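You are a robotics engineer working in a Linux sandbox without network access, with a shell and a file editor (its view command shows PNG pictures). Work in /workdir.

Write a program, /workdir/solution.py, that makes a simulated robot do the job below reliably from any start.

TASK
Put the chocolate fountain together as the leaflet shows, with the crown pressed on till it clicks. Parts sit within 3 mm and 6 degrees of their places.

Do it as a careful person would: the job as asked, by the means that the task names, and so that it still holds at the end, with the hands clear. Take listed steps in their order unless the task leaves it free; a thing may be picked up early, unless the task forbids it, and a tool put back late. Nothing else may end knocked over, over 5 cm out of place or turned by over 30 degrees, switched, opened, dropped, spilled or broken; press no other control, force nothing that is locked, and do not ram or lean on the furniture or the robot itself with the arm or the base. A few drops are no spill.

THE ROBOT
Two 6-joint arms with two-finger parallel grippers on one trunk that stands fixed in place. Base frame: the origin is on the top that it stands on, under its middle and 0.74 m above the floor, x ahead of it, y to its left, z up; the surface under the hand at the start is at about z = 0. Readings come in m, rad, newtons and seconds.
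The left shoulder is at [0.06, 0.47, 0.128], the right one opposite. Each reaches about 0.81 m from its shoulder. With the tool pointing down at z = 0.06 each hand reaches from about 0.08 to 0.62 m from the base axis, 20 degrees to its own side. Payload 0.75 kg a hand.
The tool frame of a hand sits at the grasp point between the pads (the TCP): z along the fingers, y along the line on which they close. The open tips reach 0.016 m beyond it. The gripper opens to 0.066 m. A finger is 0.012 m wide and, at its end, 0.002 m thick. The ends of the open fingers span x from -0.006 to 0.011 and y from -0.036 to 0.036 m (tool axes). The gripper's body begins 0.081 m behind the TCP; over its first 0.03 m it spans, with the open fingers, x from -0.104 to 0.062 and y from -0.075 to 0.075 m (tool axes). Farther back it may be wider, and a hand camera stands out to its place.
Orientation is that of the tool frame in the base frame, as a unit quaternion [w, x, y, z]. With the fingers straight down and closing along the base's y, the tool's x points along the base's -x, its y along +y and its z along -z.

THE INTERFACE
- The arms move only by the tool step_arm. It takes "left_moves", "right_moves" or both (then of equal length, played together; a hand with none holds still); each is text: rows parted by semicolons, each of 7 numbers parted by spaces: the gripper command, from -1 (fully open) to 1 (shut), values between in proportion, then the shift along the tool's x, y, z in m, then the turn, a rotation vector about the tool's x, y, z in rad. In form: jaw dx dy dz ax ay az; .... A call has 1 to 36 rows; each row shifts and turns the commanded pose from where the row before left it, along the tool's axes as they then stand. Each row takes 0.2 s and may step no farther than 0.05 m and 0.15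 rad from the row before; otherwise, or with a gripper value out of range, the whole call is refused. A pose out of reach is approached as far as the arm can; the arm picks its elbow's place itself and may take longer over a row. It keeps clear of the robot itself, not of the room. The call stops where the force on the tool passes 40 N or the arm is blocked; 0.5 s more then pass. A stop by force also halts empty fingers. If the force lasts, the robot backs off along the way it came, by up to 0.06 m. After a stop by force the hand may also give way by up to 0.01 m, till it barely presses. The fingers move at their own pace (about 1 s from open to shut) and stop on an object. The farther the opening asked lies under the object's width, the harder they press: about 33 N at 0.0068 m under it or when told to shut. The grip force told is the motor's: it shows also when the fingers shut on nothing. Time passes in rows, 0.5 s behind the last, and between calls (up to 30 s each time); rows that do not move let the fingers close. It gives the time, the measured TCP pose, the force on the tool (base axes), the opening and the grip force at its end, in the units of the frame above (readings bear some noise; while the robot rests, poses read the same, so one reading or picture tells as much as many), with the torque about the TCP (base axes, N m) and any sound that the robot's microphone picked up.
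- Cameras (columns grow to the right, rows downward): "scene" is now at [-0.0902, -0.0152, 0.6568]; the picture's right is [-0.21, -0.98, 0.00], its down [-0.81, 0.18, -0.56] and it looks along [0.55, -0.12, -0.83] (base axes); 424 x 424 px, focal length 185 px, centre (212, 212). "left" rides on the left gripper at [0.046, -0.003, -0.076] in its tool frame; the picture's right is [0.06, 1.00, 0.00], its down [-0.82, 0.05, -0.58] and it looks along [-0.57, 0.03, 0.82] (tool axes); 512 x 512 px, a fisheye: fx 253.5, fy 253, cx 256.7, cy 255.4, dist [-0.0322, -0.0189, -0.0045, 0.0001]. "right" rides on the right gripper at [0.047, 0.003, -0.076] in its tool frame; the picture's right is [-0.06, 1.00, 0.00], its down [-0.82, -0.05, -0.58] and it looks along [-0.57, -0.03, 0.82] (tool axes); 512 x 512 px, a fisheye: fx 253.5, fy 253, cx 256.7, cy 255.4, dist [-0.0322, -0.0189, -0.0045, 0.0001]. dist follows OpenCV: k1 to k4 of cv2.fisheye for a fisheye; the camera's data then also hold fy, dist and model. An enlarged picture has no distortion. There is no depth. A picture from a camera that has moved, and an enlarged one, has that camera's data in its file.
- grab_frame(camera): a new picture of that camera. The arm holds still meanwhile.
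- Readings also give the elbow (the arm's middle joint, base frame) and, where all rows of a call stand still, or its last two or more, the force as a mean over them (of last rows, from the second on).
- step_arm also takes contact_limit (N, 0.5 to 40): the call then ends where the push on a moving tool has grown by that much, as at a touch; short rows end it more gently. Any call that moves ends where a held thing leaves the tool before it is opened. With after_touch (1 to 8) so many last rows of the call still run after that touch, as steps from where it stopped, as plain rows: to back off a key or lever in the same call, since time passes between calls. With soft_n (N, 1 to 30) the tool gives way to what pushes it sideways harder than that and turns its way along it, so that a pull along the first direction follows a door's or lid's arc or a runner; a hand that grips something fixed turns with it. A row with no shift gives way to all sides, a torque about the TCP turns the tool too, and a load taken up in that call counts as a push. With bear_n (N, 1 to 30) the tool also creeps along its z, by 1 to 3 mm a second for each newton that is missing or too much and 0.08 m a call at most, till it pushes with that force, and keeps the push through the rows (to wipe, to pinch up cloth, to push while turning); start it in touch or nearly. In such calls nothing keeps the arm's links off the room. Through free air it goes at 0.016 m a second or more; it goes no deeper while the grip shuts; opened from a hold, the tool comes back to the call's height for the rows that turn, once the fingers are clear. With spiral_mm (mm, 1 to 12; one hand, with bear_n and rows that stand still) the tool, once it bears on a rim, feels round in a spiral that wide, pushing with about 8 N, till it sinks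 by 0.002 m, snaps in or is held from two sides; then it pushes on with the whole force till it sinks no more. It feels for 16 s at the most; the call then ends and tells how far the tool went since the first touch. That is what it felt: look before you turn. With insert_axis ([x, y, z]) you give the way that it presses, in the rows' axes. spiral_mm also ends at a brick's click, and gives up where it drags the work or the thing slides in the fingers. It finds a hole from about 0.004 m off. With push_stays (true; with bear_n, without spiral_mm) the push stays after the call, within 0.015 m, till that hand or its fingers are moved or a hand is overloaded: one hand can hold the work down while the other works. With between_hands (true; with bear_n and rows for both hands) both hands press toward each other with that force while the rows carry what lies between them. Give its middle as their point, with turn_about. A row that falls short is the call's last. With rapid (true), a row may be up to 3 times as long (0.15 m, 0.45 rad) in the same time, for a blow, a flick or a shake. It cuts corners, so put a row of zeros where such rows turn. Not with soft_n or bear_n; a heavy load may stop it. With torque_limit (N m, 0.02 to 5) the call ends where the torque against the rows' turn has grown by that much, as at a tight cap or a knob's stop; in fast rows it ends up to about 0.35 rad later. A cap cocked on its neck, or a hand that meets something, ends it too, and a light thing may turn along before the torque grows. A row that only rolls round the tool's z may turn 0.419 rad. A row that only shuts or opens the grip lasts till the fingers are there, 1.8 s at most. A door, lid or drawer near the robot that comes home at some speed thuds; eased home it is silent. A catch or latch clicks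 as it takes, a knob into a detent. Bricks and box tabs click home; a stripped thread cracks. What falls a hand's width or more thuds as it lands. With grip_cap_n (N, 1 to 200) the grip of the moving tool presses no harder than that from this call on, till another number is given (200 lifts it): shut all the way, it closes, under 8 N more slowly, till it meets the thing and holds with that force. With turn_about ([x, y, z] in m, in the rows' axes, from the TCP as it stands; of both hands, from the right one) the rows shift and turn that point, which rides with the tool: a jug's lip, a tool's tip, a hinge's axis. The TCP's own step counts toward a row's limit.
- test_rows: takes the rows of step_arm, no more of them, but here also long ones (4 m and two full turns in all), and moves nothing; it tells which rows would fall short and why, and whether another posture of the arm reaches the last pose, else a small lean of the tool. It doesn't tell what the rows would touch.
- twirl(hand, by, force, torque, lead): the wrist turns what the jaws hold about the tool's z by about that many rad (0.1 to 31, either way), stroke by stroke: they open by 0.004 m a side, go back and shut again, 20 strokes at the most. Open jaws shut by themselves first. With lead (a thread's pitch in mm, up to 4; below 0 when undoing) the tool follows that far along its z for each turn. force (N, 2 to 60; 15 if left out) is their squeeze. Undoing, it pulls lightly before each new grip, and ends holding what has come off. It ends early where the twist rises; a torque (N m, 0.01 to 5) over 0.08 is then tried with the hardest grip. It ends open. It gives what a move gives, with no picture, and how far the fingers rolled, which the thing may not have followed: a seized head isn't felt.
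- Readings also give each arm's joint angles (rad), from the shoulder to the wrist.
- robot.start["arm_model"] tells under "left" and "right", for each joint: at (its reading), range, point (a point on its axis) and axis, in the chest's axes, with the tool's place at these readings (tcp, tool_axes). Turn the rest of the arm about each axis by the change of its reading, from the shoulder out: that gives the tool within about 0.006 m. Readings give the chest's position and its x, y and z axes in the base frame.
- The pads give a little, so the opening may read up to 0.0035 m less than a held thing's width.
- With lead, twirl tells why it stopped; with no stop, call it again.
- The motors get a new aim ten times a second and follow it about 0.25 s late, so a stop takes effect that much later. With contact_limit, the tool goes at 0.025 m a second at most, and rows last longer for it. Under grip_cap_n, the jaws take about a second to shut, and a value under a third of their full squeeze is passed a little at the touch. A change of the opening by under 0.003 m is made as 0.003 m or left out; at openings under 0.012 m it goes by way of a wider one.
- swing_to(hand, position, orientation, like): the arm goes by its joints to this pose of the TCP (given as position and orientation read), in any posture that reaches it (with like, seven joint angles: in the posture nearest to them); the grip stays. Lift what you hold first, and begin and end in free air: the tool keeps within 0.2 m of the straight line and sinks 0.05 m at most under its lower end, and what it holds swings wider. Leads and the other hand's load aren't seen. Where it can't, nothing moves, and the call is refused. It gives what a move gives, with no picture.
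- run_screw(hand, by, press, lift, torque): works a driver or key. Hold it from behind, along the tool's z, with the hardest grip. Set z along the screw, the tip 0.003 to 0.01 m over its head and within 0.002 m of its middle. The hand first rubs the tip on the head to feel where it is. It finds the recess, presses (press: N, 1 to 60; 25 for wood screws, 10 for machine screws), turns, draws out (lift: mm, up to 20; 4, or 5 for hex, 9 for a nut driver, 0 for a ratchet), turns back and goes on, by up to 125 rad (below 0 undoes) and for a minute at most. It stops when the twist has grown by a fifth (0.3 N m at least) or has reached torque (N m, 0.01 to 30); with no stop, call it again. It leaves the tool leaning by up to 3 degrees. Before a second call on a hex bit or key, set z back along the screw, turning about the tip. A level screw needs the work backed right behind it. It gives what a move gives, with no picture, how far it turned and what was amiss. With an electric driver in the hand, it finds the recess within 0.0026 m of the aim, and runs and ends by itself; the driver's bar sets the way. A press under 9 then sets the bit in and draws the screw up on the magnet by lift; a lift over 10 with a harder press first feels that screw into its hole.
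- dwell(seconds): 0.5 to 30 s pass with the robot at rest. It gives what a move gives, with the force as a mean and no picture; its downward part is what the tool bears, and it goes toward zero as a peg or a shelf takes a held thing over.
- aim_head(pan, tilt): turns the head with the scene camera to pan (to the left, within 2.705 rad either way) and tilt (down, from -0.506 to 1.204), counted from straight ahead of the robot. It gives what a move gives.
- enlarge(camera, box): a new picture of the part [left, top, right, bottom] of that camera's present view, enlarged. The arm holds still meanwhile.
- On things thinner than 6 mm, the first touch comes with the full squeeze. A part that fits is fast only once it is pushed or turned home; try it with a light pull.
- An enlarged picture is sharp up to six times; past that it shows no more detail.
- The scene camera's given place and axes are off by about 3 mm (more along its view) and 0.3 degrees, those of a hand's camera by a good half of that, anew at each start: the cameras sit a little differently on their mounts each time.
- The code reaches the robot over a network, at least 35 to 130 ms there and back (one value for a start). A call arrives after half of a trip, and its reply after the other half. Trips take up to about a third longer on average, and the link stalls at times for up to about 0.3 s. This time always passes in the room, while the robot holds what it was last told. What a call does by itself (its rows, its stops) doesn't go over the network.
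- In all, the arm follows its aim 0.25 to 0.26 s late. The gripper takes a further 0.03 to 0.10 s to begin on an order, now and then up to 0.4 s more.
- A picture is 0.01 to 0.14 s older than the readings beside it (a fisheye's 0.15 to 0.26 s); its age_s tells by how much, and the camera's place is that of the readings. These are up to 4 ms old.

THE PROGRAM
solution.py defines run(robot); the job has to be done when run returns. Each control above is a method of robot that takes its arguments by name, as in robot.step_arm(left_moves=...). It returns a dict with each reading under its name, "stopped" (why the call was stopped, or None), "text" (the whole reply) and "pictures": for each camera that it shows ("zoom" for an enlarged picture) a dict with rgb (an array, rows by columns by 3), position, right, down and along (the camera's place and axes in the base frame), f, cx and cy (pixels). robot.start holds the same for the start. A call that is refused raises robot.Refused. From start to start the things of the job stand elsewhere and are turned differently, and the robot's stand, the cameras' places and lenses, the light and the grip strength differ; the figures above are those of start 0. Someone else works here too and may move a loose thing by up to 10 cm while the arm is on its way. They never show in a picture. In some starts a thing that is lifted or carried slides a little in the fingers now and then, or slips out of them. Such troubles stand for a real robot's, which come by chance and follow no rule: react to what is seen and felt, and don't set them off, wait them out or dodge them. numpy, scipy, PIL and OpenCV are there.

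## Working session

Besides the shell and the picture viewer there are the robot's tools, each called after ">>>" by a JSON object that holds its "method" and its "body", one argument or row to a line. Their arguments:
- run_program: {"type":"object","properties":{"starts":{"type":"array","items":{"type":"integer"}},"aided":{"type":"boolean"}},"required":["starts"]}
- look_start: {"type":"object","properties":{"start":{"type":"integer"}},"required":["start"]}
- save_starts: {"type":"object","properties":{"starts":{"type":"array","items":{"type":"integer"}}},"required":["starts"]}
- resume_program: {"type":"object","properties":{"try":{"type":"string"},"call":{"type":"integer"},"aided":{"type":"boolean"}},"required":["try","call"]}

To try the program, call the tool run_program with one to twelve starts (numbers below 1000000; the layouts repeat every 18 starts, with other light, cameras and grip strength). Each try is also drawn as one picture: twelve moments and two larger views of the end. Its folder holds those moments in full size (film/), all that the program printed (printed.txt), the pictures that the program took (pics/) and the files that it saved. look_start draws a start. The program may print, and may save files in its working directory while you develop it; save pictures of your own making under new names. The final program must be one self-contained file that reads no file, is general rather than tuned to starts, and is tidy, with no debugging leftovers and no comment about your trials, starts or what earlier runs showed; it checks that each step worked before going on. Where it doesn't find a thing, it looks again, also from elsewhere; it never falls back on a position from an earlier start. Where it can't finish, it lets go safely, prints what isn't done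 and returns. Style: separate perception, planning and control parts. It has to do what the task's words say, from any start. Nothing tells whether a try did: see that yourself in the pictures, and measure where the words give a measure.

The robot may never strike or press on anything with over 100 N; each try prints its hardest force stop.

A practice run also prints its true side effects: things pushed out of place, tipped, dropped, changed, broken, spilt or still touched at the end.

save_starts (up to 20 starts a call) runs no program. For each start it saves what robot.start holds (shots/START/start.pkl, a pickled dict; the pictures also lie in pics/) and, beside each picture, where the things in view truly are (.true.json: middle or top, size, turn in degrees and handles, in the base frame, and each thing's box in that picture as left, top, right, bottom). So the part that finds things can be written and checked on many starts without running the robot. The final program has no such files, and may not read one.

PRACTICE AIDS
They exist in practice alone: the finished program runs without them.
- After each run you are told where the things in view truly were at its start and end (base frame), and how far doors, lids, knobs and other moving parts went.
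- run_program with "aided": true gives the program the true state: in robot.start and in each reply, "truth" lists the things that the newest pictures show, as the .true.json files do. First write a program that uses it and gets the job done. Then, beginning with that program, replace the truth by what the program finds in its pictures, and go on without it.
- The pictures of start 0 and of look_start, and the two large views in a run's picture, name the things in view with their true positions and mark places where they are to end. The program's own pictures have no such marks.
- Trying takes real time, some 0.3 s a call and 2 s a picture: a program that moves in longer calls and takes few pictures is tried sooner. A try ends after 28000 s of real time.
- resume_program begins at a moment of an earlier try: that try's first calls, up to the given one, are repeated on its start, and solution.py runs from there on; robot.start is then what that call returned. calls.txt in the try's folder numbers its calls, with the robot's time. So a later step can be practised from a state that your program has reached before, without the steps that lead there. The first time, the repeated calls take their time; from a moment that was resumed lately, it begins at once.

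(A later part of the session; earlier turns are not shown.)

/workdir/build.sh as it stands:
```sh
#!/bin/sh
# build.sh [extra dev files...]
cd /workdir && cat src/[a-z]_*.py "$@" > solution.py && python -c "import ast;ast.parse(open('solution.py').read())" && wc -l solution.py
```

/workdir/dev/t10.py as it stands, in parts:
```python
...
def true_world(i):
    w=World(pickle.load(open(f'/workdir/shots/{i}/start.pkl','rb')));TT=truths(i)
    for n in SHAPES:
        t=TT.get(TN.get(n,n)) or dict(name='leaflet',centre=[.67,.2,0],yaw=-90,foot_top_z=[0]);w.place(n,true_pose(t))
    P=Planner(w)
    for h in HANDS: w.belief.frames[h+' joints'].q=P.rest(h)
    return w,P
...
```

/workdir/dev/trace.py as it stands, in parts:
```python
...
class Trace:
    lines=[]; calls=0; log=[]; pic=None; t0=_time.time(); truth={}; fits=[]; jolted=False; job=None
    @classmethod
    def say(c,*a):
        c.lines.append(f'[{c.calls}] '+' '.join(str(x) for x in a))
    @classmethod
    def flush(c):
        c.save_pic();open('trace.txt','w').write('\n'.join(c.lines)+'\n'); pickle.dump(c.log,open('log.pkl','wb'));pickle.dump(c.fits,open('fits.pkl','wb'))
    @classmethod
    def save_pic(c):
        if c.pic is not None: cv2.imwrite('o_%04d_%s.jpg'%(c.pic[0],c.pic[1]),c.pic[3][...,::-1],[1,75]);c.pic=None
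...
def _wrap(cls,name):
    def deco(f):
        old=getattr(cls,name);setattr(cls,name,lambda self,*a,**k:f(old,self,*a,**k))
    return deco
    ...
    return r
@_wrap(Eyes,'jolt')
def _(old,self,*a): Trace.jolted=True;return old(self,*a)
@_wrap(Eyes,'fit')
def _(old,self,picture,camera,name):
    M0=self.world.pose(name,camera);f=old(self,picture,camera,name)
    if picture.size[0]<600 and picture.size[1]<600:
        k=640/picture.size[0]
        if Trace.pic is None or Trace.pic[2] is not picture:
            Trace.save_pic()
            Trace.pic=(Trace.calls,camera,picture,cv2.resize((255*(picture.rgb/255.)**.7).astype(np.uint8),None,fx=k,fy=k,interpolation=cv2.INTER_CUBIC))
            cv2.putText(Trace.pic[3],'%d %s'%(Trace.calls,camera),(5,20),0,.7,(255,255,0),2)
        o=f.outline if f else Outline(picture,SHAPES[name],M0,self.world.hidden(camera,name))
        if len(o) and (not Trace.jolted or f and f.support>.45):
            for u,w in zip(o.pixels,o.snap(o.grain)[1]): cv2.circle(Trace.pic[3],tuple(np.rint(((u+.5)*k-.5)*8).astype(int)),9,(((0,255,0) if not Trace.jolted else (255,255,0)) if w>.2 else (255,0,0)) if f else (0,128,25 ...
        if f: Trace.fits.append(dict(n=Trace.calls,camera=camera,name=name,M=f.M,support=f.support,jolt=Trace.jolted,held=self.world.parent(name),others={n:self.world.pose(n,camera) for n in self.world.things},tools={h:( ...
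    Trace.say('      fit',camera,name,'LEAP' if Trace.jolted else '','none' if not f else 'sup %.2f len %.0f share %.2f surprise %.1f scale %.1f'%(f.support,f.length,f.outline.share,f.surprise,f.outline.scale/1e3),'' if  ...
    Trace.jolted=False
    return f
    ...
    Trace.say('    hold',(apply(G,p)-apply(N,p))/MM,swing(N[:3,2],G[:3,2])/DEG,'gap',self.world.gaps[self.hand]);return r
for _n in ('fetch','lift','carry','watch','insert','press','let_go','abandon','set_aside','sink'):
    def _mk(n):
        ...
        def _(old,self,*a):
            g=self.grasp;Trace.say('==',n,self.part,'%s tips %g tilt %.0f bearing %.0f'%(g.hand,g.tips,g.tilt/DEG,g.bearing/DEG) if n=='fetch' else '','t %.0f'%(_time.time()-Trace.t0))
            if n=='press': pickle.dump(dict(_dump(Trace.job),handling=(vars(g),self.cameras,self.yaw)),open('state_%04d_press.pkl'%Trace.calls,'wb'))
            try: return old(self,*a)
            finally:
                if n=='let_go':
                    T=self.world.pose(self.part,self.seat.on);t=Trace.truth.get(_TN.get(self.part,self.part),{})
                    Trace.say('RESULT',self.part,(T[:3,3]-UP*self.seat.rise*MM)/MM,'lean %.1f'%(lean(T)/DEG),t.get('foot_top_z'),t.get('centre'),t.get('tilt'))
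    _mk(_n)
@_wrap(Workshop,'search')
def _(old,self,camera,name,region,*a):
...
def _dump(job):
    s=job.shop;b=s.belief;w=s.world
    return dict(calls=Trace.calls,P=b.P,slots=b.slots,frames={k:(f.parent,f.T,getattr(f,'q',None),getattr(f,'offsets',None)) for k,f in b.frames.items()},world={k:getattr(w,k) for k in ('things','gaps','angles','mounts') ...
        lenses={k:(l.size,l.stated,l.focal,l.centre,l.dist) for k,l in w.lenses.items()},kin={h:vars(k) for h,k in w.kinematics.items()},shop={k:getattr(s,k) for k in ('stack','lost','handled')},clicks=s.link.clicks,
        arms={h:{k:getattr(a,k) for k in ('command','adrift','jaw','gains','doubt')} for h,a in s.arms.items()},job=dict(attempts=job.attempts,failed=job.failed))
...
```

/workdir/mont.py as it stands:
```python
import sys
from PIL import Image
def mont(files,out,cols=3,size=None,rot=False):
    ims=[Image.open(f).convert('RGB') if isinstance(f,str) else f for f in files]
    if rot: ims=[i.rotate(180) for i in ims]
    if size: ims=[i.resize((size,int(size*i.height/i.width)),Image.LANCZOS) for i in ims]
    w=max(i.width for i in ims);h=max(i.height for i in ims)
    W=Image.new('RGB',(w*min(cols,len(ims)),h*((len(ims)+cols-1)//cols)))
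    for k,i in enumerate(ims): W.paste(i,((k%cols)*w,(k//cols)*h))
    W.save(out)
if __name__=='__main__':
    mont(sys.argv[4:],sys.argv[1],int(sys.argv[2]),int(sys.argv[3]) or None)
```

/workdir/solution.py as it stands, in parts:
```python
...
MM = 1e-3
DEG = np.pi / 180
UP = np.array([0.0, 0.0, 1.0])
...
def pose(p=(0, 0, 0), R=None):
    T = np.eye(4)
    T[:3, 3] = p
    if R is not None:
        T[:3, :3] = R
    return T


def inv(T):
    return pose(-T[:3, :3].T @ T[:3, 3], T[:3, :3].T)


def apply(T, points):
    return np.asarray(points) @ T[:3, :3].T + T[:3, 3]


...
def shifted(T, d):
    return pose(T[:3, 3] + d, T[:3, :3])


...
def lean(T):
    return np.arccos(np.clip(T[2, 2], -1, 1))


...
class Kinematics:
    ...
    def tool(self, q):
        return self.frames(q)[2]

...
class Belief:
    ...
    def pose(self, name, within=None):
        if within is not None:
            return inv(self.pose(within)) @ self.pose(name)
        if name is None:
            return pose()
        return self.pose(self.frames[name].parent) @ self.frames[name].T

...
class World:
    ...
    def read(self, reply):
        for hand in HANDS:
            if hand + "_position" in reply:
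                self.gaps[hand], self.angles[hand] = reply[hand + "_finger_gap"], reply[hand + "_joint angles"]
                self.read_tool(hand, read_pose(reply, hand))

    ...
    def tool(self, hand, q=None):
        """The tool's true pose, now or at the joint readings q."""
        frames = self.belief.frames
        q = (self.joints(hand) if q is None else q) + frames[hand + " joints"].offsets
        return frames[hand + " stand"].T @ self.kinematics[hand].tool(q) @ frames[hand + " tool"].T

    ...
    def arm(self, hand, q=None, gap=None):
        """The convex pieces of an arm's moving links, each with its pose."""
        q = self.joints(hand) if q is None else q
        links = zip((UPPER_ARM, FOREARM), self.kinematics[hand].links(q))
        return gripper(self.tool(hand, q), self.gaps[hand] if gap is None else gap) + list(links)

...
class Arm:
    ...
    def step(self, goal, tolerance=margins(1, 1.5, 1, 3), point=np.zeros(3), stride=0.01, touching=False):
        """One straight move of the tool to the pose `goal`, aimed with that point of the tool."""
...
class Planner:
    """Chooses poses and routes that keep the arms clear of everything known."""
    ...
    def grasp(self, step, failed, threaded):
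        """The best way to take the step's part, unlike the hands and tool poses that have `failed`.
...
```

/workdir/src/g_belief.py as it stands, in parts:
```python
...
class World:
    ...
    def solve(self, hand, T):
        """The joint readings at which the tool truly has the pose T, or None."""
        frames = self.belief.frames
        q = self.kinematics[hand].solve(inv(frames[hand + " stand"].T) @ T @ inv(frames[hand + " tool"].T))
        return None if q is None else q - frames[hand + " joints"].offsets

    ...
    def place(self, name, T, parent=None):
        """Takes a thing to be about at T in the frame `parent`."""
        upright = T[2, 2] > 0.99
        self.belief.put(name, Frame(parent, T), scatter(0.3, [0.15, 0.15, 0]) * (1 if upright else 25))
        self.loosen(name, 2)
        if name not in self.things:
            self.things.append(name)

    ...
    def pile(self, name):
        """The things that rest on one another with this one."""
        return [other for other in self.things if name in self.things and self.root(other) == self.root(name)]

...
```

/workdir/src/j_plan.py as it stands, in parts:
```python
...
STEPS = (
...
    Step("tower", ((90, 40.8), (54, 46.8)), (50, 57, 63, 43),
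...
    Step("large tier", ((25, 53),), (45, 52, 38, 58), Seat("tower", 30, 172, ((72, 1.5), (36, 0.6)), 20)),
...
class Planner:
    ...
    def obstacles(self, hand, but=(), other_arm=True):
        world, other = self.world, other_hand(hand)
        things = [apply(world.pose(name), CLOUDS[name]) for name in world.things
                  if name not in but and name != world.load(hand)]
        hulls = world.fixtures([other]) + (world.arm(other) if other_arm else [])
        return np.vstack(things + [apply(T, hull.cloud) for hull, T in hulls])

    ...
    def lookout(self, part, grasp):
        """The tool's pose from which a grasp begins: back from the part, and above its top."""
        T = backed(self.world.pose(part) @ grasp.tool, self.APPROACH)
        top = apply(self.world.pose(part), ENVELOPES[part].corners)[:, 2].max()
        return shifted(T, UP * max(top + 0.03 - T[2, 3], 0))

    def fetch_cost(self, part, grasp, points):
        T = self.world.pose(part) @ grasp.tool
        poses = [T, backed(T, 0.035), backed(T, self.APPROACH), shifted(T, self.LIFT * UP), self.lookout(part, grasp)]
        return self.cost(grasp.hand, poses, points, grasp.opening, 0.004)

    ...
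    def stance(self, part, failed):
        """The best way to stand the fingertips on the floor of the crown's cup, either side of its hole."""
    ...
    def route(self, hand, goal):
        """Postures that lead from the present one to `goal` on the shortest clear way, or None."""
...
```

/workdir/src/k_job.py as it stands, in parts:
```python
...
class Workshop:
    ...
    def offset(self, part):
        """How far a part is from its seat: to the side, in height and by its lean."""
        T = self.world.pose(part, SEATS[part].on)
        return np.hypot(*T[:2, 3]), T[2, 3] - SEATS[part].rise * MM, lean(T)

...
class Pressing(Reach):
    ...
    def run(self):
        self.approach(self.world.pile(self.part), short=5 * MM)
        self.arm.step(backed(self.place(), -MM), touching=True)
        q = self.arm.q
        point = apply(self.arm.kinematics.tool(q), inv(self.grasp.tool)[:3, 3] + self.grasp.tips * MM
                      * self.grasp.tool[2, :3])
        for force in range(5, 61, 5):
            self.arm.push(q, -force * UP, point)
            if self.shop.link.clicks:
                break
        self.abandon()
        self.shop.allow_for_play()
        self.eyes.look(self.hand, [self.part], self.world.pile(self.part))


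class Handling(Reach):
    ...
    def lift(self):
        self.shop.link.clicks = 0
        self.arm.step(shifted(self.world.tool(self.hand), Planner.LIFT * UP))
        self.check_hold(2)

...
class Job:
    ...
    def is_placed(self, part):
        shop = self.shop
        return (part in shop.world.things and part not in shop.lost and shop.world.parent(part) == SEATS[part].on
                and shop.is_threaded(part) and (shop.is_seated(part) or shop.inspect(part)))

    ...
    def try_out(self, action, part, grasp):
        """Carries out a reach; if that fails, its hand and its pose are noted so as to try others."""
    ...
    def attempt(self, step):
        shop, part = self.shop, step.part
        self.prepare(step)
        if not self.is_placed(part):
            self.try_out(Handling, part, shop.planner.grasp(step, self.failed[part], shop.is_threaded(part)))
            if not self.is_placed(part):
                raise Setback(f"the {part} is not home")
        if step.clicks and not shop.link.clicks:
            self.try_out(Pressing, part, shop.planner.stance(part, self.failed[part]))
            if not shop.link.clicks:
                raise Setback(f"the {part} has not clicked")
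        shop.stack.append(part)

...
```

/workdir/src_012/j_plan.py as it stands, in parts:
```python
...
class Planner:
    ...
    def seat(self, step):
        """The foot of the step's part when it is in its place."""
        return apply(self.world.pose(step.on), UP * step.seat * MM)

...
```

```bash
cd /workdir; cat src/h_eyes.py
```

```text
# ======================================================================================
# Perception: taking pictures, measuring things in them, and finding things
# ======================================================================================

def cylinder(T, radius, low, high):
    """Points round the z axis of T that frame a view; sizes in mm."""
    return apply(T, MM * np.array([(radius * np.cos(a), radius * np.sin(a), z)
                                   for a in np.arange(8) * np.pi / 4 for z in (low, high)]))


class Eyes:
    """Takes enlarged pictures and tells the belief what they show."""

    LEAST_SUPPORT, FAIR_SUPPORT, GOOD_SUPPORT = 0.3, 0.45, 0.55

    def __init__(self, link):
        self.link, self.world, self.belief = link, link.world, link.world.belief

    def aim_head(self, pan, tilt):
        self.link.call("aim_head", pan=pan, tilt=tilt)
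        self.world.lenses["scene"] = self.grab("scene")
        self.belief.frames["head"].T = self.world.lenses["scene"].stated

    def grab(self, camera):
        return Picture(self.link.call("grab_frame", camera=camera)["pictures"][camera])

    def enlarge(self, camera, box):
        reply = self.link.call("enlarge", camera=camera, box=[int(v) for v in box])
        data = reply["pictures"]["zoom"]
        if camera in HANDS:
            self.world.read_tool(camera, Picture(data).stated @ inv(self.world.mounts[camera]))
        return data

    def shake(self, camera, size):
        self.belief.loosen(camera + " tool" if camera in HANDS else camera, size ** 2 * scatter(0.2, 0.02))

    def view(self, camera, points, doubt=0.0):
        """An enlarged picture that frames these points, or None if they are out of view."""
        lens = self.world.lenses[camera]
        seen = apply(inv(self.world.pose(camera)), points)
        pixels = lens.project(seen)
        pixels = pixels[lens.inside(pixels, 0) & (seen[:, 2] > 0.02)]
        if len(pixels) < 0.3 * len(points):
            return None
        border = 3 + 2.5 * doubt * lens.focal[0] / np.linalg.norm(seen.mean(0))
        side = np.clip(np.ptp(pixels, axis=0).max() + 2 * border, lens.size[0] / 7, 0.62 * lens.size[0])
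        corner = np.clip((pixels.min(0) + pixels.max(0) - side) / 2, 0, lens.size - side)
        if lens.dist is not None:
            off = corner + side / 2 - lens.centre
            room = max(1.15 * lens.focal[0] - 0.707 * side, 0)
            corner -= off * max(1 - room / (np.linalg.norm(off) + 1e-9), 0)
        corner, side = np.rint(corner), np.floor(side)
        self.shake(camera, 1)
        return Picture(self.enlarge(camera, np.r_[corner, corner + side]))

    def panorama(self, points, tile=106):
        """The scene camera's view of these points, pieced together from enlarged pictures."""
        lens = self.world.lenses["scene"]
        pixels = np.clip(lens.project(apply(inv(self.world.pose("scene")), points)), 0, lens.size)
        counts = np.clip(np.ceil(np.ptp(pixels, axis=0) / tile), 1, lens.size // tile).astype(int)
        corner = (pixels.min(0) + pixels.max(0) - counts * tile) / 2
        corner = np.rint(np.clip(corner, 0, lens.size - counts * tile))
        tiles = [[self.enlarge("scene", np.tile(corner + tile * np.array([i, k]), 2) + (0, 0, tile, tile))
                  for i in range(counts[0])] for k in range(counts[1])]
        return Picture({**tiles[0][0], "rgb": np.vstack([np.hstack([t["rgb"] for t in row]) for row in tiles])})

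    def points(self, name):
        return apply(self.world.pose(name), CLOUDS[name][::7])

    def outline(self, picture, camera, name, gap=5.0):
        """The edges that a thing is expected to show."""
        return Outline(picture, SHAPES[name], self.world.pose(name, camera), self.world.hidden(camera, name), gap)

    def in_view(self, camera, name):
        return self.outline(self.world.lenses[camera], camera, name, gap=1.5).share > 0.4

    def doubt(self, name, camera):
        """The standard deviation of a thing's place across the camera's line of sight."""
        at = adjoint(pose(-SHAPES[name].middle))[:3]
        eye = unit(self.world.pose(camera, name)[:3, 3] - SHAPES[name].middle)
        at = (np.eye(3) - np.outer(eye, eye)) @ at
        return np.sqrt(np.linalg.eigvalsh(at @ self.belief.spread(name, camera) @ at.T)[-1])

    def fit(self, picture, camera, name):
        """The thing's outline in the picture, near where it is expected."""
        found = match(picture, SHAPES[name], self.world.pose(name, camera),
                      self.belief.spread(name, camera), self.world.hidden(camera, name))
        return found if found and found.length > 50 and found.surprise < 5 else None

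    def believe(self, camera, name, found):
        """Takes in a fit, allowing for the errors of the shape that do not average out."""
        middle = found.outline.points.mean(0)
        sight = middle - inv(found.M)[:3, 3]
        noise = scatter(0.05 + 0.25 / found.outline.scale / MM, 0.12)
        noise[:3, :3] += 0.004 ** 2 * np.outer(sight, sight)
        noise = adjoint(pose(middle)) @ noise @ adjoint(pose(middle)).T
        soften = np.linalg.inv(np.eye(6) + found.information @ noise)
        self.belief.absorb(name, camera, found.M, soften @ found.information, soften @ found.pull)

    def measure(self, picture, camera, name, loose=()):
        """Fits one thing and returns the share of its outline that is borne out. If that is poor, it
        tries whether a sudden shift of the `loose` things explains the picture better."""
        found = self.fit(picture, camera, name)
        support = found.support if found else 0
        if loose and support < self.GOOD_SUPPORT:
            calm = self.belief.P.copy()
            for other in loose:
                self.world.loosen(other, 5)
                if other != name:
                    self.shake(camera, 8)
            wider = self.fit(picture, camera, name)
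            if (wider and wider.length > max(250, 0.7 * found.length if found else 0)
                    and wider.support > max(support + 0.1, self.FAIR_SUPPORT)):
                found, support = wider, wider.support
            else:
                self.belief.P = calm
        if support < self.LEAST_SUPPORT:
            return 0
        self.believe(camera, name, found)
        return support

    def look(self, camera, subjects, others=(), frame=None):
        """Measures things in one picture, which frames the first subject unless other points are given.
        The subjects may have shifted, and so may their piles, as the best seen thing of each tells.
        Returns how well the picture bears out each thing that it shows."""
        names, supports = list(dict.fromkeys([*subjects, *others])), {}
        frame = self.points(names[0]) if frame is None else frame
        picture = self.view(camera, frame, max(self.doubt(name, camera) for name in names))
        if picture is None:
            return supports
        sizes = {name: len(self.outline(picture, camera, name)) for name in names}
        piles = {self.world.root(name) for name in subjects}
        for name in sorted((name for name in names if sizes[name] >= 12), key=lambda name: -sizes[name]):
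            root = self.world.root(name)
            loose = piles & {root} | {name} & set(subjects) - {root}
            piles.discard(root)
            support = self.measure(picture, camera, name, loose if sizes[name] > 50 else ())
            if support:
                supports[name] = support
        return supports

    def find_turn(self, camera, name, feature, period):
        """Finds how a thing that is round but for one feature is turned about its axis."""
        picture = self.view(camera, apply(self.world.pose(name), feature.surface(10 * MM)))
        if picture is None:
            return
        for other in self.world.pile(name):
            self.measure(picture, camera, other)
        M, hidden = self.world.pose(name, camera), self.world.hidden(camera, name)
        turns = [pose(R=about_z(a)) for a in np.arange(-period / 2, period / 2, 3 * DEG)]
        outlines = [Outline(picture, feature, M @ turn, hidden, gap=2) for turn in turns]
        scores = [outline.snap(outline.grain)[1].mean() if len(outline) else 0 for outline in outlines]
        if max(scores) > self.LEAST_SUPPORT:
            self.belief.turn(name, turns[np.argmax(scores)])
            self.belief.loosen(name, scatter(0, [0, 0, 4]))


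def standing(name, height=0.0):
    """The poses in which a thing may stand upright at the origin."""
    turns = {"leaflet": range(-24, 25, 3), "block": range(0, 90, 9), "auger": range(0, 360, 90)}
    return [pose((0, 0, height), about_z(a * DEG)) for a in turns.get(name, [0])]


def fallen(name):
    """The poses in which a turned part may lie on the table, its middle over the origin."""
    profile, middle, rests = convex_profile(CLOUDS[name]), SHAPES[name].middle, []
    for a, b in zip(profile, np.roll(profile, -1, 0)):
        down = unit(np.array([b[1] - a[1], 0, a[0] - b[0]]))
        under = (middle[[0, 2]] - a) @ (b - a) / ((b - a) @ (b - a))
        if down[2] > 0.999:
            rests.append(pose(UP * a[1], about_y(np.pi)))
        elif down[0] > 0.05 and -0.25 < under < 1.25:
            R = rot(swing(down, -UP))
            T = pose(UP * (a @ down[[0, 2]]) - (R @ middle) * (1, 1, 0), R)
            count = int(np.clip(ENVELOPES[name].reach * down[0] / MM, 12, 72))
            rests += [pose(R=about_z(turn)) @ T @ spin for spin in standing(name)
                      for turn in np.arange(count) * 2 * np.pi / count]
    return rests


class Finder:
    """Searches for things, by sweeping their outlines over a wide picture."""

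    TABLE = np.array([[-0.12, -0.7], [0.74, 0.7]])
    CELL = 0.1

    def __init__(self, eyes):
        self.eyes, self.world = eyes, eyes.world

    def region(self, point, reach):
        return np.clip(point[:2] + reach * np.array([[-1], [1]]), *self.TABLE)

    def overview(self, camera, region):
        if camera in HANDS:
            return self.eyes.grab(camera)
        (x0, y0), (x1, y1) = region
        return self.eyes.panorama(np.array([(x, y, z) for x, z in ((max(x0, -0.02), 0), (x1, 0), (x1, 0.25))
                                            for y in (y0, y1)]))

    def vacant(self, name, T, but):
        """Whether a thing could rest at T without passing through another."""
        points = apply(T, CLOUDS[name][::5])
        others = [(ENVELOPES[other], self.world.pose(other)) for other in self.world.things if other not in but]
        return all(np.mean(hull.distance(apply(inv(B), points)) < -3 * MM) < 0.05
                   for hull, B in others + self.world.fixtures())

    def sweep(self, picture, camera, name, rests, region, but, keep=6):
        """The poses on the table at which the thing's outline meets most edges."""
        C, hidden, found = inv(self.world.pose(camera)), self.world.hidden(camera, *but), []
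        cells = itertools.product(*(np.arange(a + self.CELL / 2, b + self.CELL / 2, self.CELL)
                                    for a, b in region.T))
        for (x, y), rest in itertools.product(cells, rests):
            T = shifted(rest, (x, y, 0))
            outline = Outline(picture, SHAPES[name], C @ T, gap=4, most=90, border=-60)
            if len(outline) < 12:
                continue
            reach = 2.0 if name != "leaflet" else 4.0
            steps = np.linspace(-0.5, 0.5, int(self.CELL * outline.scale / (1.3 * reach)) + 2) * self.CELL
            shifts = np.array(list(itertools.product(steps, steps, [0])))
            seen = apply(C @ T, outline.points) + (shifts @ C[:3, :3].T)[:, None]
            scores = picture.score(picture.project(seen), outline.normals, reach).mean(1)
            found.append((scores.max(), shifted(T, shifts[scores.argmax()])))
        chosen = []
        for _, T in sorted(found, key=lambda item: -item[0]):
            fresh = all(np.abs(twist_between(B, T) / margins(15, 15, 12, 12)).max() > 1 for B in chosen)
            if fresh and self.vacant(name, T, but) and hidden(apply(C @ T, CLOUDS[name][::11])).mean() < 0.7:
                chosen.append(T)
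                if len(chosen) == keep:
                    break
        return chosen

    def choose(self, picture, camera, name, candidates, parent=None, mover=None):
        """Believes the thing to have the pose, among the candidates in the frame `parent`, that the
        picture and then a closer one bear out, if there is one. `mover` is what carries it there."""
        world, eyes, ranked = self.world, self.eyes, []
        offset = world.pose(mover, name) if mover else pose()
        mover = mover or name
        before = world.belief.frames[mover] if mover in world.things else None
        for T in candidates:
            world.place(mover, T @ offset, parent)
            found = eyes.fit(picture, camera, name)
            if found:
                ranked.append((found.support * found.outline.share ** 0.2, T, found))
        for score, T, found in sorted(ranked, key=lambda item: -item[0])[:2]:
            if score > eyes.FAIR_SUPPORT - 0.03:
                world.place(mover, T @ offset, parent)
                eyes.believe(camera, name, found)
                if eyes.look(camera, [name]).get(name, 0) > eyes.FAIR_SUPPORT - 0.03:
                    return True
        if before:
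            world.place(mover, before.T, before.parent)
        else:
            world.forget(mover)
        return False

    def on_table(self, picture, camera, name, rests, region, mover=None):
        """Finds a thing in one of these ways to rest, within a region of the table."""
        but = {name, *(other for other in self.world.things if self.world.root(other) == (mover or name))}
        return self.choose(picture, camera, name, self.sweep(picture, camera, name, rests, region, but), None, mover)

    def on_thing(self, camera, name, carrier, heights):
        """Finds a part upright on the axis of another thing, at one of these heights (mm)."""
        if carrier not in self.world.things:
            return False
        candidates = [T for height in heights for T in standing(name, height * MM)]
        frame = np.vstack([apply(self.world.pose(carrier) @ T, CLOUDS[name][::7]) for T in candidates])
        picture = self.eyes.view(camera, frame, 3 * MM)
        return picture is not None and self.choose(picture, camera, name, candidates, carrier)

    def in_hand(self, hand, name):
        """Finds a held part that has swung round between the pads."""
        G = self.world.pose(name, hand + " tool")
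        candidates = [turned(G, (0, a * DEG, 0), np.array([0, 0, 0.01])) for a in range(-80, 81, 8)]
        return self.choose(self.eyes.grab(hand), hand, name, candidates, hand + " tool")
```

```bash
cd /workdir; cat src/j_plan.py
```

```text
# ======================================================================================
# Planning: the leaflet's steps, grasps, viewpoints and routes
# ======================================================================================

@dataclasses.dataclass
class Seat:
    """A place for a part, `rise` above the foot of the thing `on`, or on the table; lengths in mm.

    The part is lowered from `clear` above it through the `gates`: the heights at which it could
    catch, each with the room that it has there. Its bore begins `mouth` above its foot. Seated, it
    can shift by about `play`, and lean by `rock` degrees."""
    on: str
    rise: float
    clear: float
    gates: tuple = ()
    mouth: float = 0.0
    play: float = 0.35
    rock: float = 0.4
    spot: tuple = (0, 0)


@dataclasses.dataclass
class Step:
    """One step of the leaflet. `holds` gives, for each way to hold the part, the height of the
    fingertips on it and its width there (mm); `tilts` the tool's tilts (degrees), best first."""
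    part: str
    holds: tuple
    tilts: tuple
    seat: Seat
    clicks: bool = False


STEPS = (
    Step("basin", ((5, 37.3),), (25, 15, 32), Seat("base", 74, 50, ((13, 1.3),), play=0.2, rock=0.1)),
    Step("auger", ((132, 12),), (40, 30, 50, 20, 60), Seat("base", 87, 42, ((16, 0.5),), rock=0.6)),
    Step("tower", ((90, 40.8), (54, 46.8)), (50, 57, 63, 43),
         Seat("basin", 3, 205, ((178, 3), (113, 1.2), (12, 1)), play=1, rock=0.25)),
    Step("large tier", ((25, 53),), (45, 52, 38, 58), Seat("tower", 30, 172, ((72, 1.5), (36, 0.6)), 20)),
    Step("middle tier", ((25, 47),), (45, 38, 52, 58), Seat("tower", 66, 136, ((80, 1.5), (36, 0.6)), 20)),
    Step("small tier", ((25, 41),), (45, 38, 52, 58), Seat("tower", 102, 100, ((44, 0.6),), 20)),
    Step("crown", ((8, 54),), (35, 45, 25, 55), Seat("tower", 158.5, 45, ((7.5, 0.5),), play=0.15), clicks=True),
    Step("guide", ((19, 17.8),), (35, 45, 25, 55), Seat("crown", 3, 45, ((17, 1), (7.7, 0.6)), play=0.2)),
)
SEATS = {step.part: step.seat for step in STEPS}
PEG = Seat("block", 14, 35, ((15, 0.5),))


@dataclasses.dataclass
class Grasp:
    """How a hand holds a part: raised by `tilt` from its axis, towards `bearing` in its frame."""
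    hand: str
    tips: float
    width: float
    tilt: float
    bearing: float = 0.0

    @property
    def tool(self):
        """The tool's pose in the part's frame."""
        c, s = np.cos(self.tilt), np.sin(self.tilt)
        at = np.array([-max(16 * s - 5.5 * c - 3, 0), 0, self.tips + 16 * c + 5.5 * s]) * MM
        return pose(about_z(self.bearing) @ at, tool_axes(self.bearing, self.tilt))

    @property
    def opening(self):
        return min((self.width + 22) * MM, WIDE_OPEN)


class Stance(Grasp):
    """Fingertips that stand on a part, `width` apart."""

    @property
    def opening(self):
        return self.width * MM


def backed(T, distance):
    """A tool pose drawn back along the fingers."""
    return T @ pose((0, 0, -distance))


class Planner:
    """Chooses poses and routes that keep the arms clear of everything known."""

    WALL = 0.76
    ROOM, ROOM_TO_SELF = 0.025, 0.027
    APPROACH, LIFT = 0.08, 0.04
    BEARINGS = np.arange(36) * 10 * DEG

    def __init__(self, world):
        self.world = world

    def obstacles(self, hand, but=(), other_arm=True):
        world, other = self.world, other_hand(hand)
        things = [apply(world.pose(name), CLOUDS[name]) for name in world.things
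                  if name not in but and name != world.load(hand)]
        hulls = world.fixtures([other]) + (world.arm(other) if other_arm else [])
        return np.vstack(things + [apply(T, hull.cloud) for hull, T in hulls])

    def clearance(self, hand, q, points, gap=None, load=None, delicate=False):
        """The least distance of an arm, and of a load (name, pose in the tool), from the points, the
        wall, the table and its own stand; larger distances than 0.06 m are not told apart. In a
        delicate move the fingertips may come close to the table."""
        *pieces, upper_arm, forearm = self.world.arm(hand, q, gap)
        if load:
            pieces.append((ENVELOPES[load[0]], self.world.tool(hand, q) @ load[1]))
        least = 0.06
        for hull, T in pieces:
            x, _, z = apply(T, hull.corners).T
            least = min(least, self.WALL - x.max(), z.min() * (4 if delicate and hull in FINGERS.values() else 1))
        own = np.vstack([apply(T, hull.cloud) for hull, T in self.world.fixtures([hand])[1:] + [upper_arm]])
        for group, cloud, extra in ((pieces + [upper_arm, forearm], points, 0), (pieces, own, self.ROOM_TO_SELF)):
            for hull, T in group:
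                off = cloud - apply(T, hull.middle)
                near = np.einsum("ij,ij->i", off, off) < (hull.reach + least + extra) ** 2
                if near.any():
                    least = min(least, hull.distance(apply(inv(T), cloud[near])).min() - extra)
        return least

    def strain(self, hand, q):
        """How awkward a posture is; infinite near the limits of the joints and of the reach."""
        if self.world.kinematics[hand].slack(q) < 5 * DEG or q[4] < 13 * DEG or q[2] < 30 * DEG:
            return np.inf
        elbow, roll, pitch, spin = q[2:] / DEG
        return ((roll / 90) ** 2 + (spin / 150) ** 2 + (max(32 - pitch, 0) / 16) ** 2
                + (max(55 - elbow, 0) / 25) ** 2)

    def cost(self, hand, poses, points, gap, least):
        """The cost of taking the hand through these poses."""
        postures = [self.world.solve(hand, T) for T in poses]
        strain = max(self.strain(hand, q) for q in postures)
        if strain == np.inf:
            return strain
        room = min(self.clearance(hand, q, points, gap, delicate=True) for q in postures)
        return np.inf if room < least else strain + (max(0.02 - room, 0) / 0.01) ** 2

    @staticmethod
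    def blocks(pieces, eye, target):
        """Whether any of the pieces, fingers aside, is in the way of a view."""
        around = target + 0.02 * np.vstack([np.eye(3), -np.eye(3)])
        return any(hull.hides(apply(inv(T), eye), apply(inv(T), around)).any()
                   for hull, T in pieces if hull not in FINGERS.values())

    def seated(self, seat, height=0.0, yaw=0.0):
        """The pose of an upright part so far (m) above a seat. The lean of the thing under it is
        followed only a little way, so as not to push that over."""
        T = self.world.pose(seat.on)
        tilt = swing(UP, T[:3, 2])
        axis = rot(unit(tilt) * min(np.linalg.norm(tilt), 0.7 * DEG))[:, 2]
        mouth = T[:3, 3] + np.r_[seat.spot, 0] + axis * ((seat.rise + seat.mouth) * MM + height)
        return pose(mouth - UP * seat.mouth * MM, about_z(heading(T) + yaw))

    def lookout(self, part, grasp):
        """The tool's pose from which a grasp begins: back from the part, and above its top."""
        T = backed(self.world.pose(part) @ grasp.tool, self.APPROACH)
        top = apply(self.world.pose(part), ENVELOPES[part].corners)[:, 2].max()
        return shifted(T, UP * max(top + 0.03 - T[2, 3], 0))

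    def fetch_cost(self, part, grasp, points):
        T = self.world.pose(part) @ grasp.tool
        poses = [T, backed(T, 0.035), backed(T, self.APPROACH), shifted(T, self.LIFT * UP), self.lookout(part, grasp)]
        return self.cost(grasp.hand, poses, points, grasp.opening, 0.004)

    def fit_cost(self, hand, seat, tool, width, yaw, points):
        """The cost of seating a part at that yaw, the tool having the pose `tool` in its frame."""
        poses = [self.seated(seat, share * seat.clear * MM, yaw) @ tool for share in (0, 0.3, 1)]
        poses += [backed(poses[0], back) for back in (0.03, self.APPROACH)]
        cost = self.cost(hand, poses, points, width + 0.008, 0.002)
        if cost < np.inf:
            pieces = self.world.arm(hand, self.world.solve(hand, poses[1]))
            cost += 0.7 * self.blocks(pieces, self.world.pose("scene")[:3, 3], self.seated(seat, 0.03)[:3, 3])
        return cost

    def likeness(self, part, grasp, failed):
        """The cost of trying a hand and a tool pose that are like some that have failed."""
        T = self.world.pose(part) @ grasp.tool
        return sum(0.5 + 3 * (np.linalg.norm(twist_between(T, B)[3:]) < 25 * DEG)
                   for hand, B in failed if hand == grasp.hand)

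    def grasp(self, step, failed, threaded):
        """The best way to take the step's part, unlike the hands and tool poses that have `failed`.
        If no hand can both fetch and fit it, one that can fetch it will do, to bring it nearer."""
        world, best, count = self.world, (np.inf, None), len(self.BEARINGS)
        turns = np.arange(0, count, count // 4 if step.part == "auger" else 1)
        for hand, (k, hold), (n, tilt) in itertools.product(HANDS, enumerate(step.holds), enumerate(step.tilts)):
            points = self.obstacles(hand, [step.part], other_arm=False)
            grasps = [Grasp(hand, *hold, tilt * DEG, bearing) for bearing in self.BEARINGS]
            fetches = [0.6 * self.fetch_cost(step.part, grasp, points) + 0.3 * n + k for grasp in grasps]
            if min(fetches) >= best[0]:
                continue
            fits = np.array([self.fit_cost(hand, step.seat, grasps[0].tool, hold[1] * MM, yaw, points)
                             for yaw in self.BEARINGS])
            for i, (grasp, cost) in enumerate(zip(grasps, fetches)):
                if threaded:
                    cost += self.fit_cost(hand, step.seat, grasp.tool, hold[1] * MM,
                                          heading(world.pose(step.part, step.seat.on)), points)
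                else:
                    cost += min(fits[(i + turns) % count].min(), 30)
                best = min(best, (cost + self.likeness(step.part, grasp, failed), grasp), key=lambda item: item[0])
        return best[1]

    def stance(self, part, failed):
        """The best way to stand the fingertips on the floor of the crown's cup, either side of its hole."""
        best = (np.inf, None)
        for hand, (n, tilt) in itertools.product(HANDS, enumerate((15, 10, 20, 25, 32))):
            points = self.obstacles(hand, self.world.pile(part), other_arm=False)
            for stance in (Stance(hand, 10.7, 29, tilt * DEG, bearing) for bearing in self.BEARINGS):
                cost = self.fetch_cost(part, stance, points) + 0.3 * n ** 2 + self.likeness(part, stance, failed)
                best = min(best, (cost, stance), key=lambda item: item[0])
        return best[1]

    def yaw(self, hand, seat):
        """The best yaw at which the hand can seat what it holds, or None."""
        part, points = self.world.load(hand), self.obstacles(hand, other_arm=False)
        tool, yaws = self.world.pose(hand + " tool", part), self.BEARINGS[::9 if part == "auger" else 1]
        costs = [self.fit_cost(hand, seat, tool, self.world.gaps[hand], yaw, points) for yaw in yaws]
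        return yaws[np.argmin(costs)] if min(costs) < np.inf else None

    def spare_seat(self, hand):
        """A free place for what the hand holds, near the middle where both arms reach, or None."""
        part, points = self.world.load(hand), self.obstacles(hand, other_arm=False)
        if part == "auger" and "block" in self.world.things and self.yaw(hand, PEG) is not None:
            return PEG
        spots = itertools.product(np.arange(0.12, 0.56, 0.04), np.arange(-0.6, 0.61, 0.04))
        for spot in sorted(spots, key=lambda spot: np.hypot(spot[0] - 0.32, spot[1])):
            seat = Seat(None, 0, 45, spot=spot)
            if ENVELOPES[part].distance(points - (*spot, 0)).min() > 0.05 and self.yaw(hand, seat) is not None:
                return seat
        return None

    def viewpoint(self, hand, target, avoid=(), across=None):
        """A posture in which the hand's camera sees a point, clear of the pieces `avoid`: from close
        by and across the bearing `across` if that is given, else from high above."""
        world, points = self.world, self.obstacles(hand)
        points = np.vstack([points] + [apply(T, hull.cloud) for hull, T in avoid])
        straight, scene, options = world.kinematics[hand].bearing(target), world.pose("scene")[:3, 3], []
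        for turn, rise, far in itertools.product(range(-75, 76, 15), (18, 28, 40, 55), (0.19, 0.23, 0.28, 0.35)):
            bearing = straight + turn * DEG
            eye = target - far * about_z(bearing) @ about_y(rise * DEG)[:, 0]
            T = pose(eye, tool_axes(bearing, (62 - rise) * DEG)) @ pose(-world.mounts[hand][:3, 3])
            q, width = world.solve(hand, T), far / 0.15 + rise / 30
            cost = -width if across is None else width + 1.5 * np.cos(bearing - across) ** 2
            options.append((cost + 0.3 * self.strain(hand, q), q, eye))
        for cost, q, eye in sorted(options, key=lambda item: item[0]):
            if (cost < np.inf and self.clearance(hand, q, points, WIDE_OPEN) > 0.035
                    and not self.blocks(avoid, eye, target) and not self.blocks(world.arm(hand, q), scene, target)):
                return q
        return None

    def rest(self, hand, waist=None, tilt=25 * DEG, height=0.32):
        """The folded posture of an arm, turned outwards unless `waist` is given."""
        kinematics = self.world.kinematics[hand]
        waist = 0.35 * np.sign(kinematics.shoulder[1]) if waist is None else waist
        at = kinematics.shoulder * (1, 1, 0) + about_z(waist) @ (0.14 + 0.2 * np.sin(tilt), 0, height)
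        return kinematics.solve(pose(at, tool_axes(waist, tilt)))

    def detours(self, hand, q):
        """Raised, drawn-in and folded postures near a posture."""
        world, T, inwards = self.world, self.world.tool(hand, q), about_z(q[0]) @ (-1, 0, 0)
        poses = [shifted(T, up * UP + back * inwards)
                 for up, back in ((0.05, 0), (0.12, 0), (0.2, 0), (0.05, 0.1), (0.12, 0.1), (0.22, 0.1))]
        poses += [backed(T, 0.06), shifted(T, 0.1 * UP - 0.06 * inwards)]
        aside = wrap(np.arctan2(-T[0, 1], T[1, 1]) - world.kinematics[hand].bearing(T[:3, 3]))
        if abs(aside) > 45 * DEG:
            poses += [shifted(turned(T, -share * aside * UP, T[:3, 3]), up * UP)
                      for share, up in ((0.3, 0.12), (0.3, 0.2), (0.6, 0.2), (0.6, 0.28))]
        tilt = min(np.arccos(-T[2, 2]), 60 * DEG)
        postures = [world.solve(hand, B) for B in poses] + [self.rest(hand, q[0], tilt, h) for h in (0.32, 0.44)]
        return [posture for posture in postures if self.strain(hand, posture) < np.inf]

    def route(self, hand, goal):
        """Postures that lead from the present one to `goal` on the shortest clear way, or None."""
        world, start = self.world, self.world.joints(hand)
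        name, points = world.load(hand), self.obstacles(hand)
        load = name and (name, world.pose(name, hand + " tool"))
        nodes = [start, goal] + self.detours(hand, start) + self.detours(hand, goal)
        ends = [(q, self.clearance(hand, q, points, load=load)) for q in (start, goal)]
        weights = np.array([2, 2, 1.5, 0.4, 0.6, 0.3])

        def clear(a, b, room):
            for q in np.linspace(a, b, int(np.linalg.norm((a - b) * weights) / 0.09) + 3)[1:-1]:
                needed = min([room] + [have - 0.003 + 0.04 * np.linalg.norm((q - end) * weights)
                                       for end, have in ends])
                if self.clearance(hand, q, points, load=load) < needed:
                    return False
                if load and lean(world.tool(hand, q) @ load[1]) > lean(world.pose(name)) + 35 * DEG:
                    return False
            return True

        for room in (self.ROOM, 0.4 * self.ROOM):
            queue, reached = [(0.0, [0])], set()
            while queue:
                length, path = heapq.heappop(queue)
                if path[-1] in reached or (len(path) > 1 and not clear(nodes[path[-2]], nodes[path[-1]], room)):
                    continue
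                if path[-1] == 1:
                    return [nodes[k] for k in path[1:]]
                reached.add(path[-1])
                for k in set(range(len(nodes))) - reached:
                    stretch = np.linalg.norm((nodes[k] - nodes[path[-1]]) * weights) + 0.1
                    heapq.heappush(queue, (length + stretch, path + [k]))
        return None
```

```bash
cd /workdir; python - <<'E'
import re
p='src/k_job.py';s=open(p).read()
s=s.replace("""        point = apply(self.arm.kinematics.tool(q), inv(self.grasp.tool)[:3, 3] + self.grasp.tips * MM
                      * self.grasp.tool[2, :3])
""","""        point = apply(self.arm.kinematics.tool(q) @ inv(self.grasp.tool), UP * self.grasp.tips * MM)
""")
s=s.replace("""        self.shop.link.clicks = 0
        self.arm.step(shifted(self.world.tool(self.hand), Planner.LIFT * UP))""","""        self.arm.step(shifted(self.world.tool(self.hand), Planner.LIFT * UP))""")
s=s.replace("""        if not self.is_placed(part):
            self.try_out(Handling,""","""        if not self.is_placed(part):
            if step.clicks:
                shop.link.clicks = 0
            self.try_out(Handling,""")
open(p,'w').write(s)
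p='dev/trace.py';s=open(p).read()
s=s.replace("""@_wrap(Eyes,'jolt')
def _(old,self,*a): Trace.jolted=True;return old(self,*a)
""","""@_wrap(Eyes,'measure')
def _(old,self,*a):
    Trace.nfit=0
    try: return old(self,*a)
    finally: Trace.nfit=None
""")
s=s.replace("jolted=False; job=None","jolted=False; job=None; nfit=None")
s=s.replace("""    M0=self.world.pose(name,camera);f=old(self,picture,camera,name)
""","""    M0=self.world.pose(name,camera);f=old(self,picture,camera,name)
    if Trace.nfit is not None: Trace.jolted=Trace.nfit>0;Trace.nfit+=1
""")
s=s.replace("'insert','press','let_go'","'insert','let_go'")
s=s.replace("""            if n=='press': pickle.dump(dict(_dump(Trace.job),handling=(vars(g),self.cameras,self.yaw)),open('state_%04d_press.pkl'%Trace.calls,'wb'))
""","")
s=s.replace("""@_wrap(Workshop,'search')""","""@_wrap(Pressing,'run')
def _(old,self):
    g=self.grasp;Trace.say('== press',self.part,'%s tilt %.0f bearing %.0f'%(g.hand,g.tilt/DEG,g.bearing/DEG),'t %.0f'%(_time.time()-Trace.t0))
    try: return old(self)
    finally:
        T=self.world.pose(self.part,'tower');t=Trace.truth.get(self.part,{})
        Trace.say('RESULT pressed',T[:3,3]/MM,'lean %.1f'%(lean(T)/DEG),t.get('foot_top_z'),t.get('centre'),t.get('tilt'))
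@_wrap(Workshop,'inspect')
def _(old,self,part):
    r=old(self,part);Trace.say('== inspect',part,r,np.array(self.offset(part))/(MM,MM,DEG));return r
@_wrap(Workshop,'search')""")
open(p,'w').write(s)
E
cat dev/t10.py; ./build.sh dev/trace.py; python -m pyflakes solution.py 2>&1 | head
```

```text
from lib import *
def true_world(i):
    w=World(pickle.load(open(f'/workdir/shots/{i}/start.pkl','rb')));TT=truths(i)
    for n in SHAPES:
        t=TT.get(TN.get(n,n)) or dict(name='leaflet',centre=[.67,.2,0],yaw=-90,foot_top_z=[0]);w.place(n,true_pose(t))
    P=Planner(w)
    for h in HANDS: w.belief.frames[h+' joints'].q=P.rest(h)
    return w,P
def setq(w,h,q): w.belief.frames[h+' joints'].q=q
def plan(w,P,st):
    t=time.time();g=P.grasp(st,[],False);t=time.time()-t
    if not g: print('  ',st.part,'NONE');return
    h=g.hand;o=other_hand(h);t1=time.time();T=w.pose(st.part)@g.tool;fc=P.fetch_cost(st.part,g,P.obstacles(h,[st.part]))
    r1=P.route(h,w.solve(h,P.lookout(st.part,g)));qp=w.solve(h,T);setq(w,h,qp);w.gaps[h]=g.width*MM
    w.belief.attach(st.part,h+' tool');setq(w,h,w.solve(h,shifted(T,.04*UP)));yaw=P.yaw(h,st.seat)
    if yaw is None: print('  ',st.part,h,'NO YAW; spare',P.spare_seat(h));setq(w,h,P.rest(h));return
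    S=P.seated(st.seat,0,yaw)@g.tool;qs=w.solve(h,S);c=P.fit_cost(h,st.seat,g.tool,g.width*MM,yaw,P.obstacles(h,other_arm=False))
    qt=w.solve(h,shifted(S,st.seat.clear*MM*UP));r2=P.route(h,qt);setq(w,h,qt)
    avoid=w.arm(h,qs)+w.arm(h,w.solve(h,backed(S,P.APPROACH)));ac=np.arctan2(S[1,2],S[0,2])
    tg=P.seated(st.seat,(st.seat.gates[-1][0]+st.seat.mouth+4)*MM)[:3,3];v=P.viewpoint(o,tg,avoid,ac);r3=v is not None and P.route(o,v)
    vv=''
    if v is not None:
        e=apply(w.tool(o,v),w.mounts[o][:3,3])-tg;vv=f'far {np.linalg.norm(e):.2f} rise {np.arcsin(unit(e)[2])/DEG:.0f} across {abs(wrap(np.arctan2(-e[1],-e[0])-ac))/DEG:.0f}'
    w.place(st.part,pose(UP*st.seat.rise*MM),st.seat.on);setq(w,h,w.solve(h,backed(S,P.APPROACH)));r4=P.route(h,P.rest(h))
    print(f'   {st.part:11s} {h:5s} tips {g.tips} tilt {g.tilt/DEG:.0f} cost {fc:.1f} {c:.1f} pick {np.round(qp[2:5]/DEG)} fit {np.round(qs[2:5]/DEG)} routes {r1 and len(r1)} {r2 and len(r2)} {r3 and len(r3)} {r4 and len(r4)} {vv} t {t:.1f} {time.time()-t1:.1f}',flush=True)
    setq(w,h,P.rest(h));w.gaps[h]=.066
if __name__=='__main__':
  for i in map(int,sys.argv[1:]):
    w,P=true_world(i);print('start',i,'rest clearance',P.clearance('left',P.rest('left'),P.obstacles('left')))
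    for st in STEPS:
        plan(w,P,st);w.place(st.part,pose(UP*st.seat.rise*MM),st.seat.on)
2474 solution.py
python3.13: No module named pyflakes
```

```bash
cd /workdir/dev; cat lib.py | head -30; cat > t11.py <<'E'
from t10 import *
for i in map(int,sys.argv[1:]):
    w,P=true_world(i)
    for st in STEPS[:-1]: w.place(st.part,pose(UP*st.seat.rise*MM),st.seat.on)
    t=time.time();g=P.stance('crown',[])
    if g is None: print(i,'NONE');continue
    h=g.hand;q=w.solve(h,w.pose('crown')@g.tool);r=P.route(h,w.solve(h,P.lookout('crown',g)))
    print(i,h,'tilt %.0f'%(g.tilt/DEG),'cost %.1f'%P.fetch_cost('crown',g,P.obstacles(h,w.pile('crown'))),np.round(q/DEG),r and len(r),w.pose('crown')[:3,3].round(2),'t %.1f'%(time.time()-t),flush=True)
E
OPENBLAS_NUM_THREADS=1 python t11.py $(seq 0 17)
```

```text
import sys,os,glob,json,pickle,time
sys.path.insert(0,'/workdir')
from PIL import Image
from mont import mont
for _f in sorted(glob.glob('/workdir/src/[a-z]_*.py')): exec(compile(open(_f).read(),_f,'exec'),globals())
np.set_printoptions(precision=2,suppress=True,linewidth=200)
TN={'base':'fountain base','guide':'auger guide','block':'drying peg'}
def truths(layout):
    T={}
    for f in glob.glob(f'/workdir/shots/{layout%18}/pics/*.true.json'):
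        for t in json.load(open(f))['things']: T[t['name']]=t
    return T
def true_pose(t):
    R=about_z((t['yaw']+(90 if t['name']=='leaflet' else 0))*DEG)
    return pose(np.array(t['centre'])*(1,1,0)+UP*t['foot_top_z'][0],R)
def draw(P,outlines,size=512,gamma=0.7):
    k=size/P.size[0];im=cv2.resize((255*(P.rgb/255.)**gamma).astype(np.uint8),None,fx=k,fy=k,interpolation=cv2.INTER_CUBIC)
    for o in outlines:
        if o is None or not len(o): continue
        off,w=o.snap(o.grain)
        for u,ww in zip(o.pixels,w): cv2.circle(im,tuple(np.rint(((u+0.5)*k-0.5)*8).astype(int)),7,(0,255,0) if ww>0.2 else (255,0,0),-1,cv2.LINE_AA,3)
    return Image.fromarray(im)
def as_data(rgb,stated,focal,centre):
    return dict(rgb=rgb,position=stated[:3,3],right=stated[:3,0],down=stated[:3,1],along=stated[:3,2],f=focal[0],cx=centre[0]+.5,cy=centre[1]+.5)
0 right tilt 15 cost 0.0 [65.  3. 81.  1. 81. -3.] 1 [ 0.24 -0.08  0.24] t 1.0
1 right tilt 15 cost 0.0 [66.  8. 74. -1. 83.  5.] 1 [ 0.25 -0.06  0.24] t 1.0
2 right tilt 15 cost 0.1 [71. 14. 66.  1. 85. -5.] 1 [ 0.21 -0.02  0.24] t 1.0
3 left tilt 15 cost 0.0 [-70.  10.  72.   1.  83.  -5.] 1 [0.22 0.04 0.24] t 1.0
4 left tilt 15 cost 0.0 [-56.   9.  73.  -1.  83.   5.] 1 [0.31 0.09 0.24] t 0.8
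5 right tilt 15 cost 0.0 [61.  3. 81.  1. 81. -5.] 1 [ 0.26 -0.1   0.24] t 1.0
6 right tilt 15 cost 0.0 [71.  9. 73. -0. 83.  1.] 1 [ 0.21 -0.04  0.24] t 1.0
7 right tilt 15 cost 0.0 [59.  8. 74. -0. 83.  2.] 1 [ 0.3  -0.08  0.24] t 0.9
8 right tilt 15 cost 0.0 [70.  6. 77. -1. 82.  5.] 1 [ 0.22 -0.06  0.24] t 1.0
9 right tilt 15 cost 0.0 [65. 14. 67. -0. 85.  0.] 1 [ 0.26 -0.04  0.24] t 0.9
10 right tilt 15 cost 0.0 [59.  8. 75. -1. 83.  5.] 1 [ 0.3  -0.09  0.24] t 0.9
11 right tilt 15 cost 0.0 [58.  8. 74.  0. 83. -1.] 1 [ 0.3  -0.09  0.24] t 0.9
12 right tilt 15 cost 0.0 [77. 12. 68. -1. 84.  3.] 1 [ 0.17 -0.01  0.24] t 1.2
13 right tilt 15 cost 0.0 [53.  3. 80.  0. 81. -2.] 1 [ 0.31 -0.13  0.24] t 0.9
14 right tilt 15 cost 0.0 [58.  7. 76. -0. 82.  1.] 1 [ 0.3  -0.1   0.24] t 0.9
15 left tilt 15 cost 0.0 [-63.  -1.  86.  -0.  80.   0.] 1 [0.25 0.11 0.24] t 1.0
16 right tilt 15 cost 0.1 [62. 16. 64. -0. 86.  0.] 1 [ 0.29 -0.04  0.24] t 0.9
17 right tilt 15 cost 0.0 [74.  6. 78. -1. 82.  6.] 1 [ 0.19 -0.05  0.24] t 1.2
```

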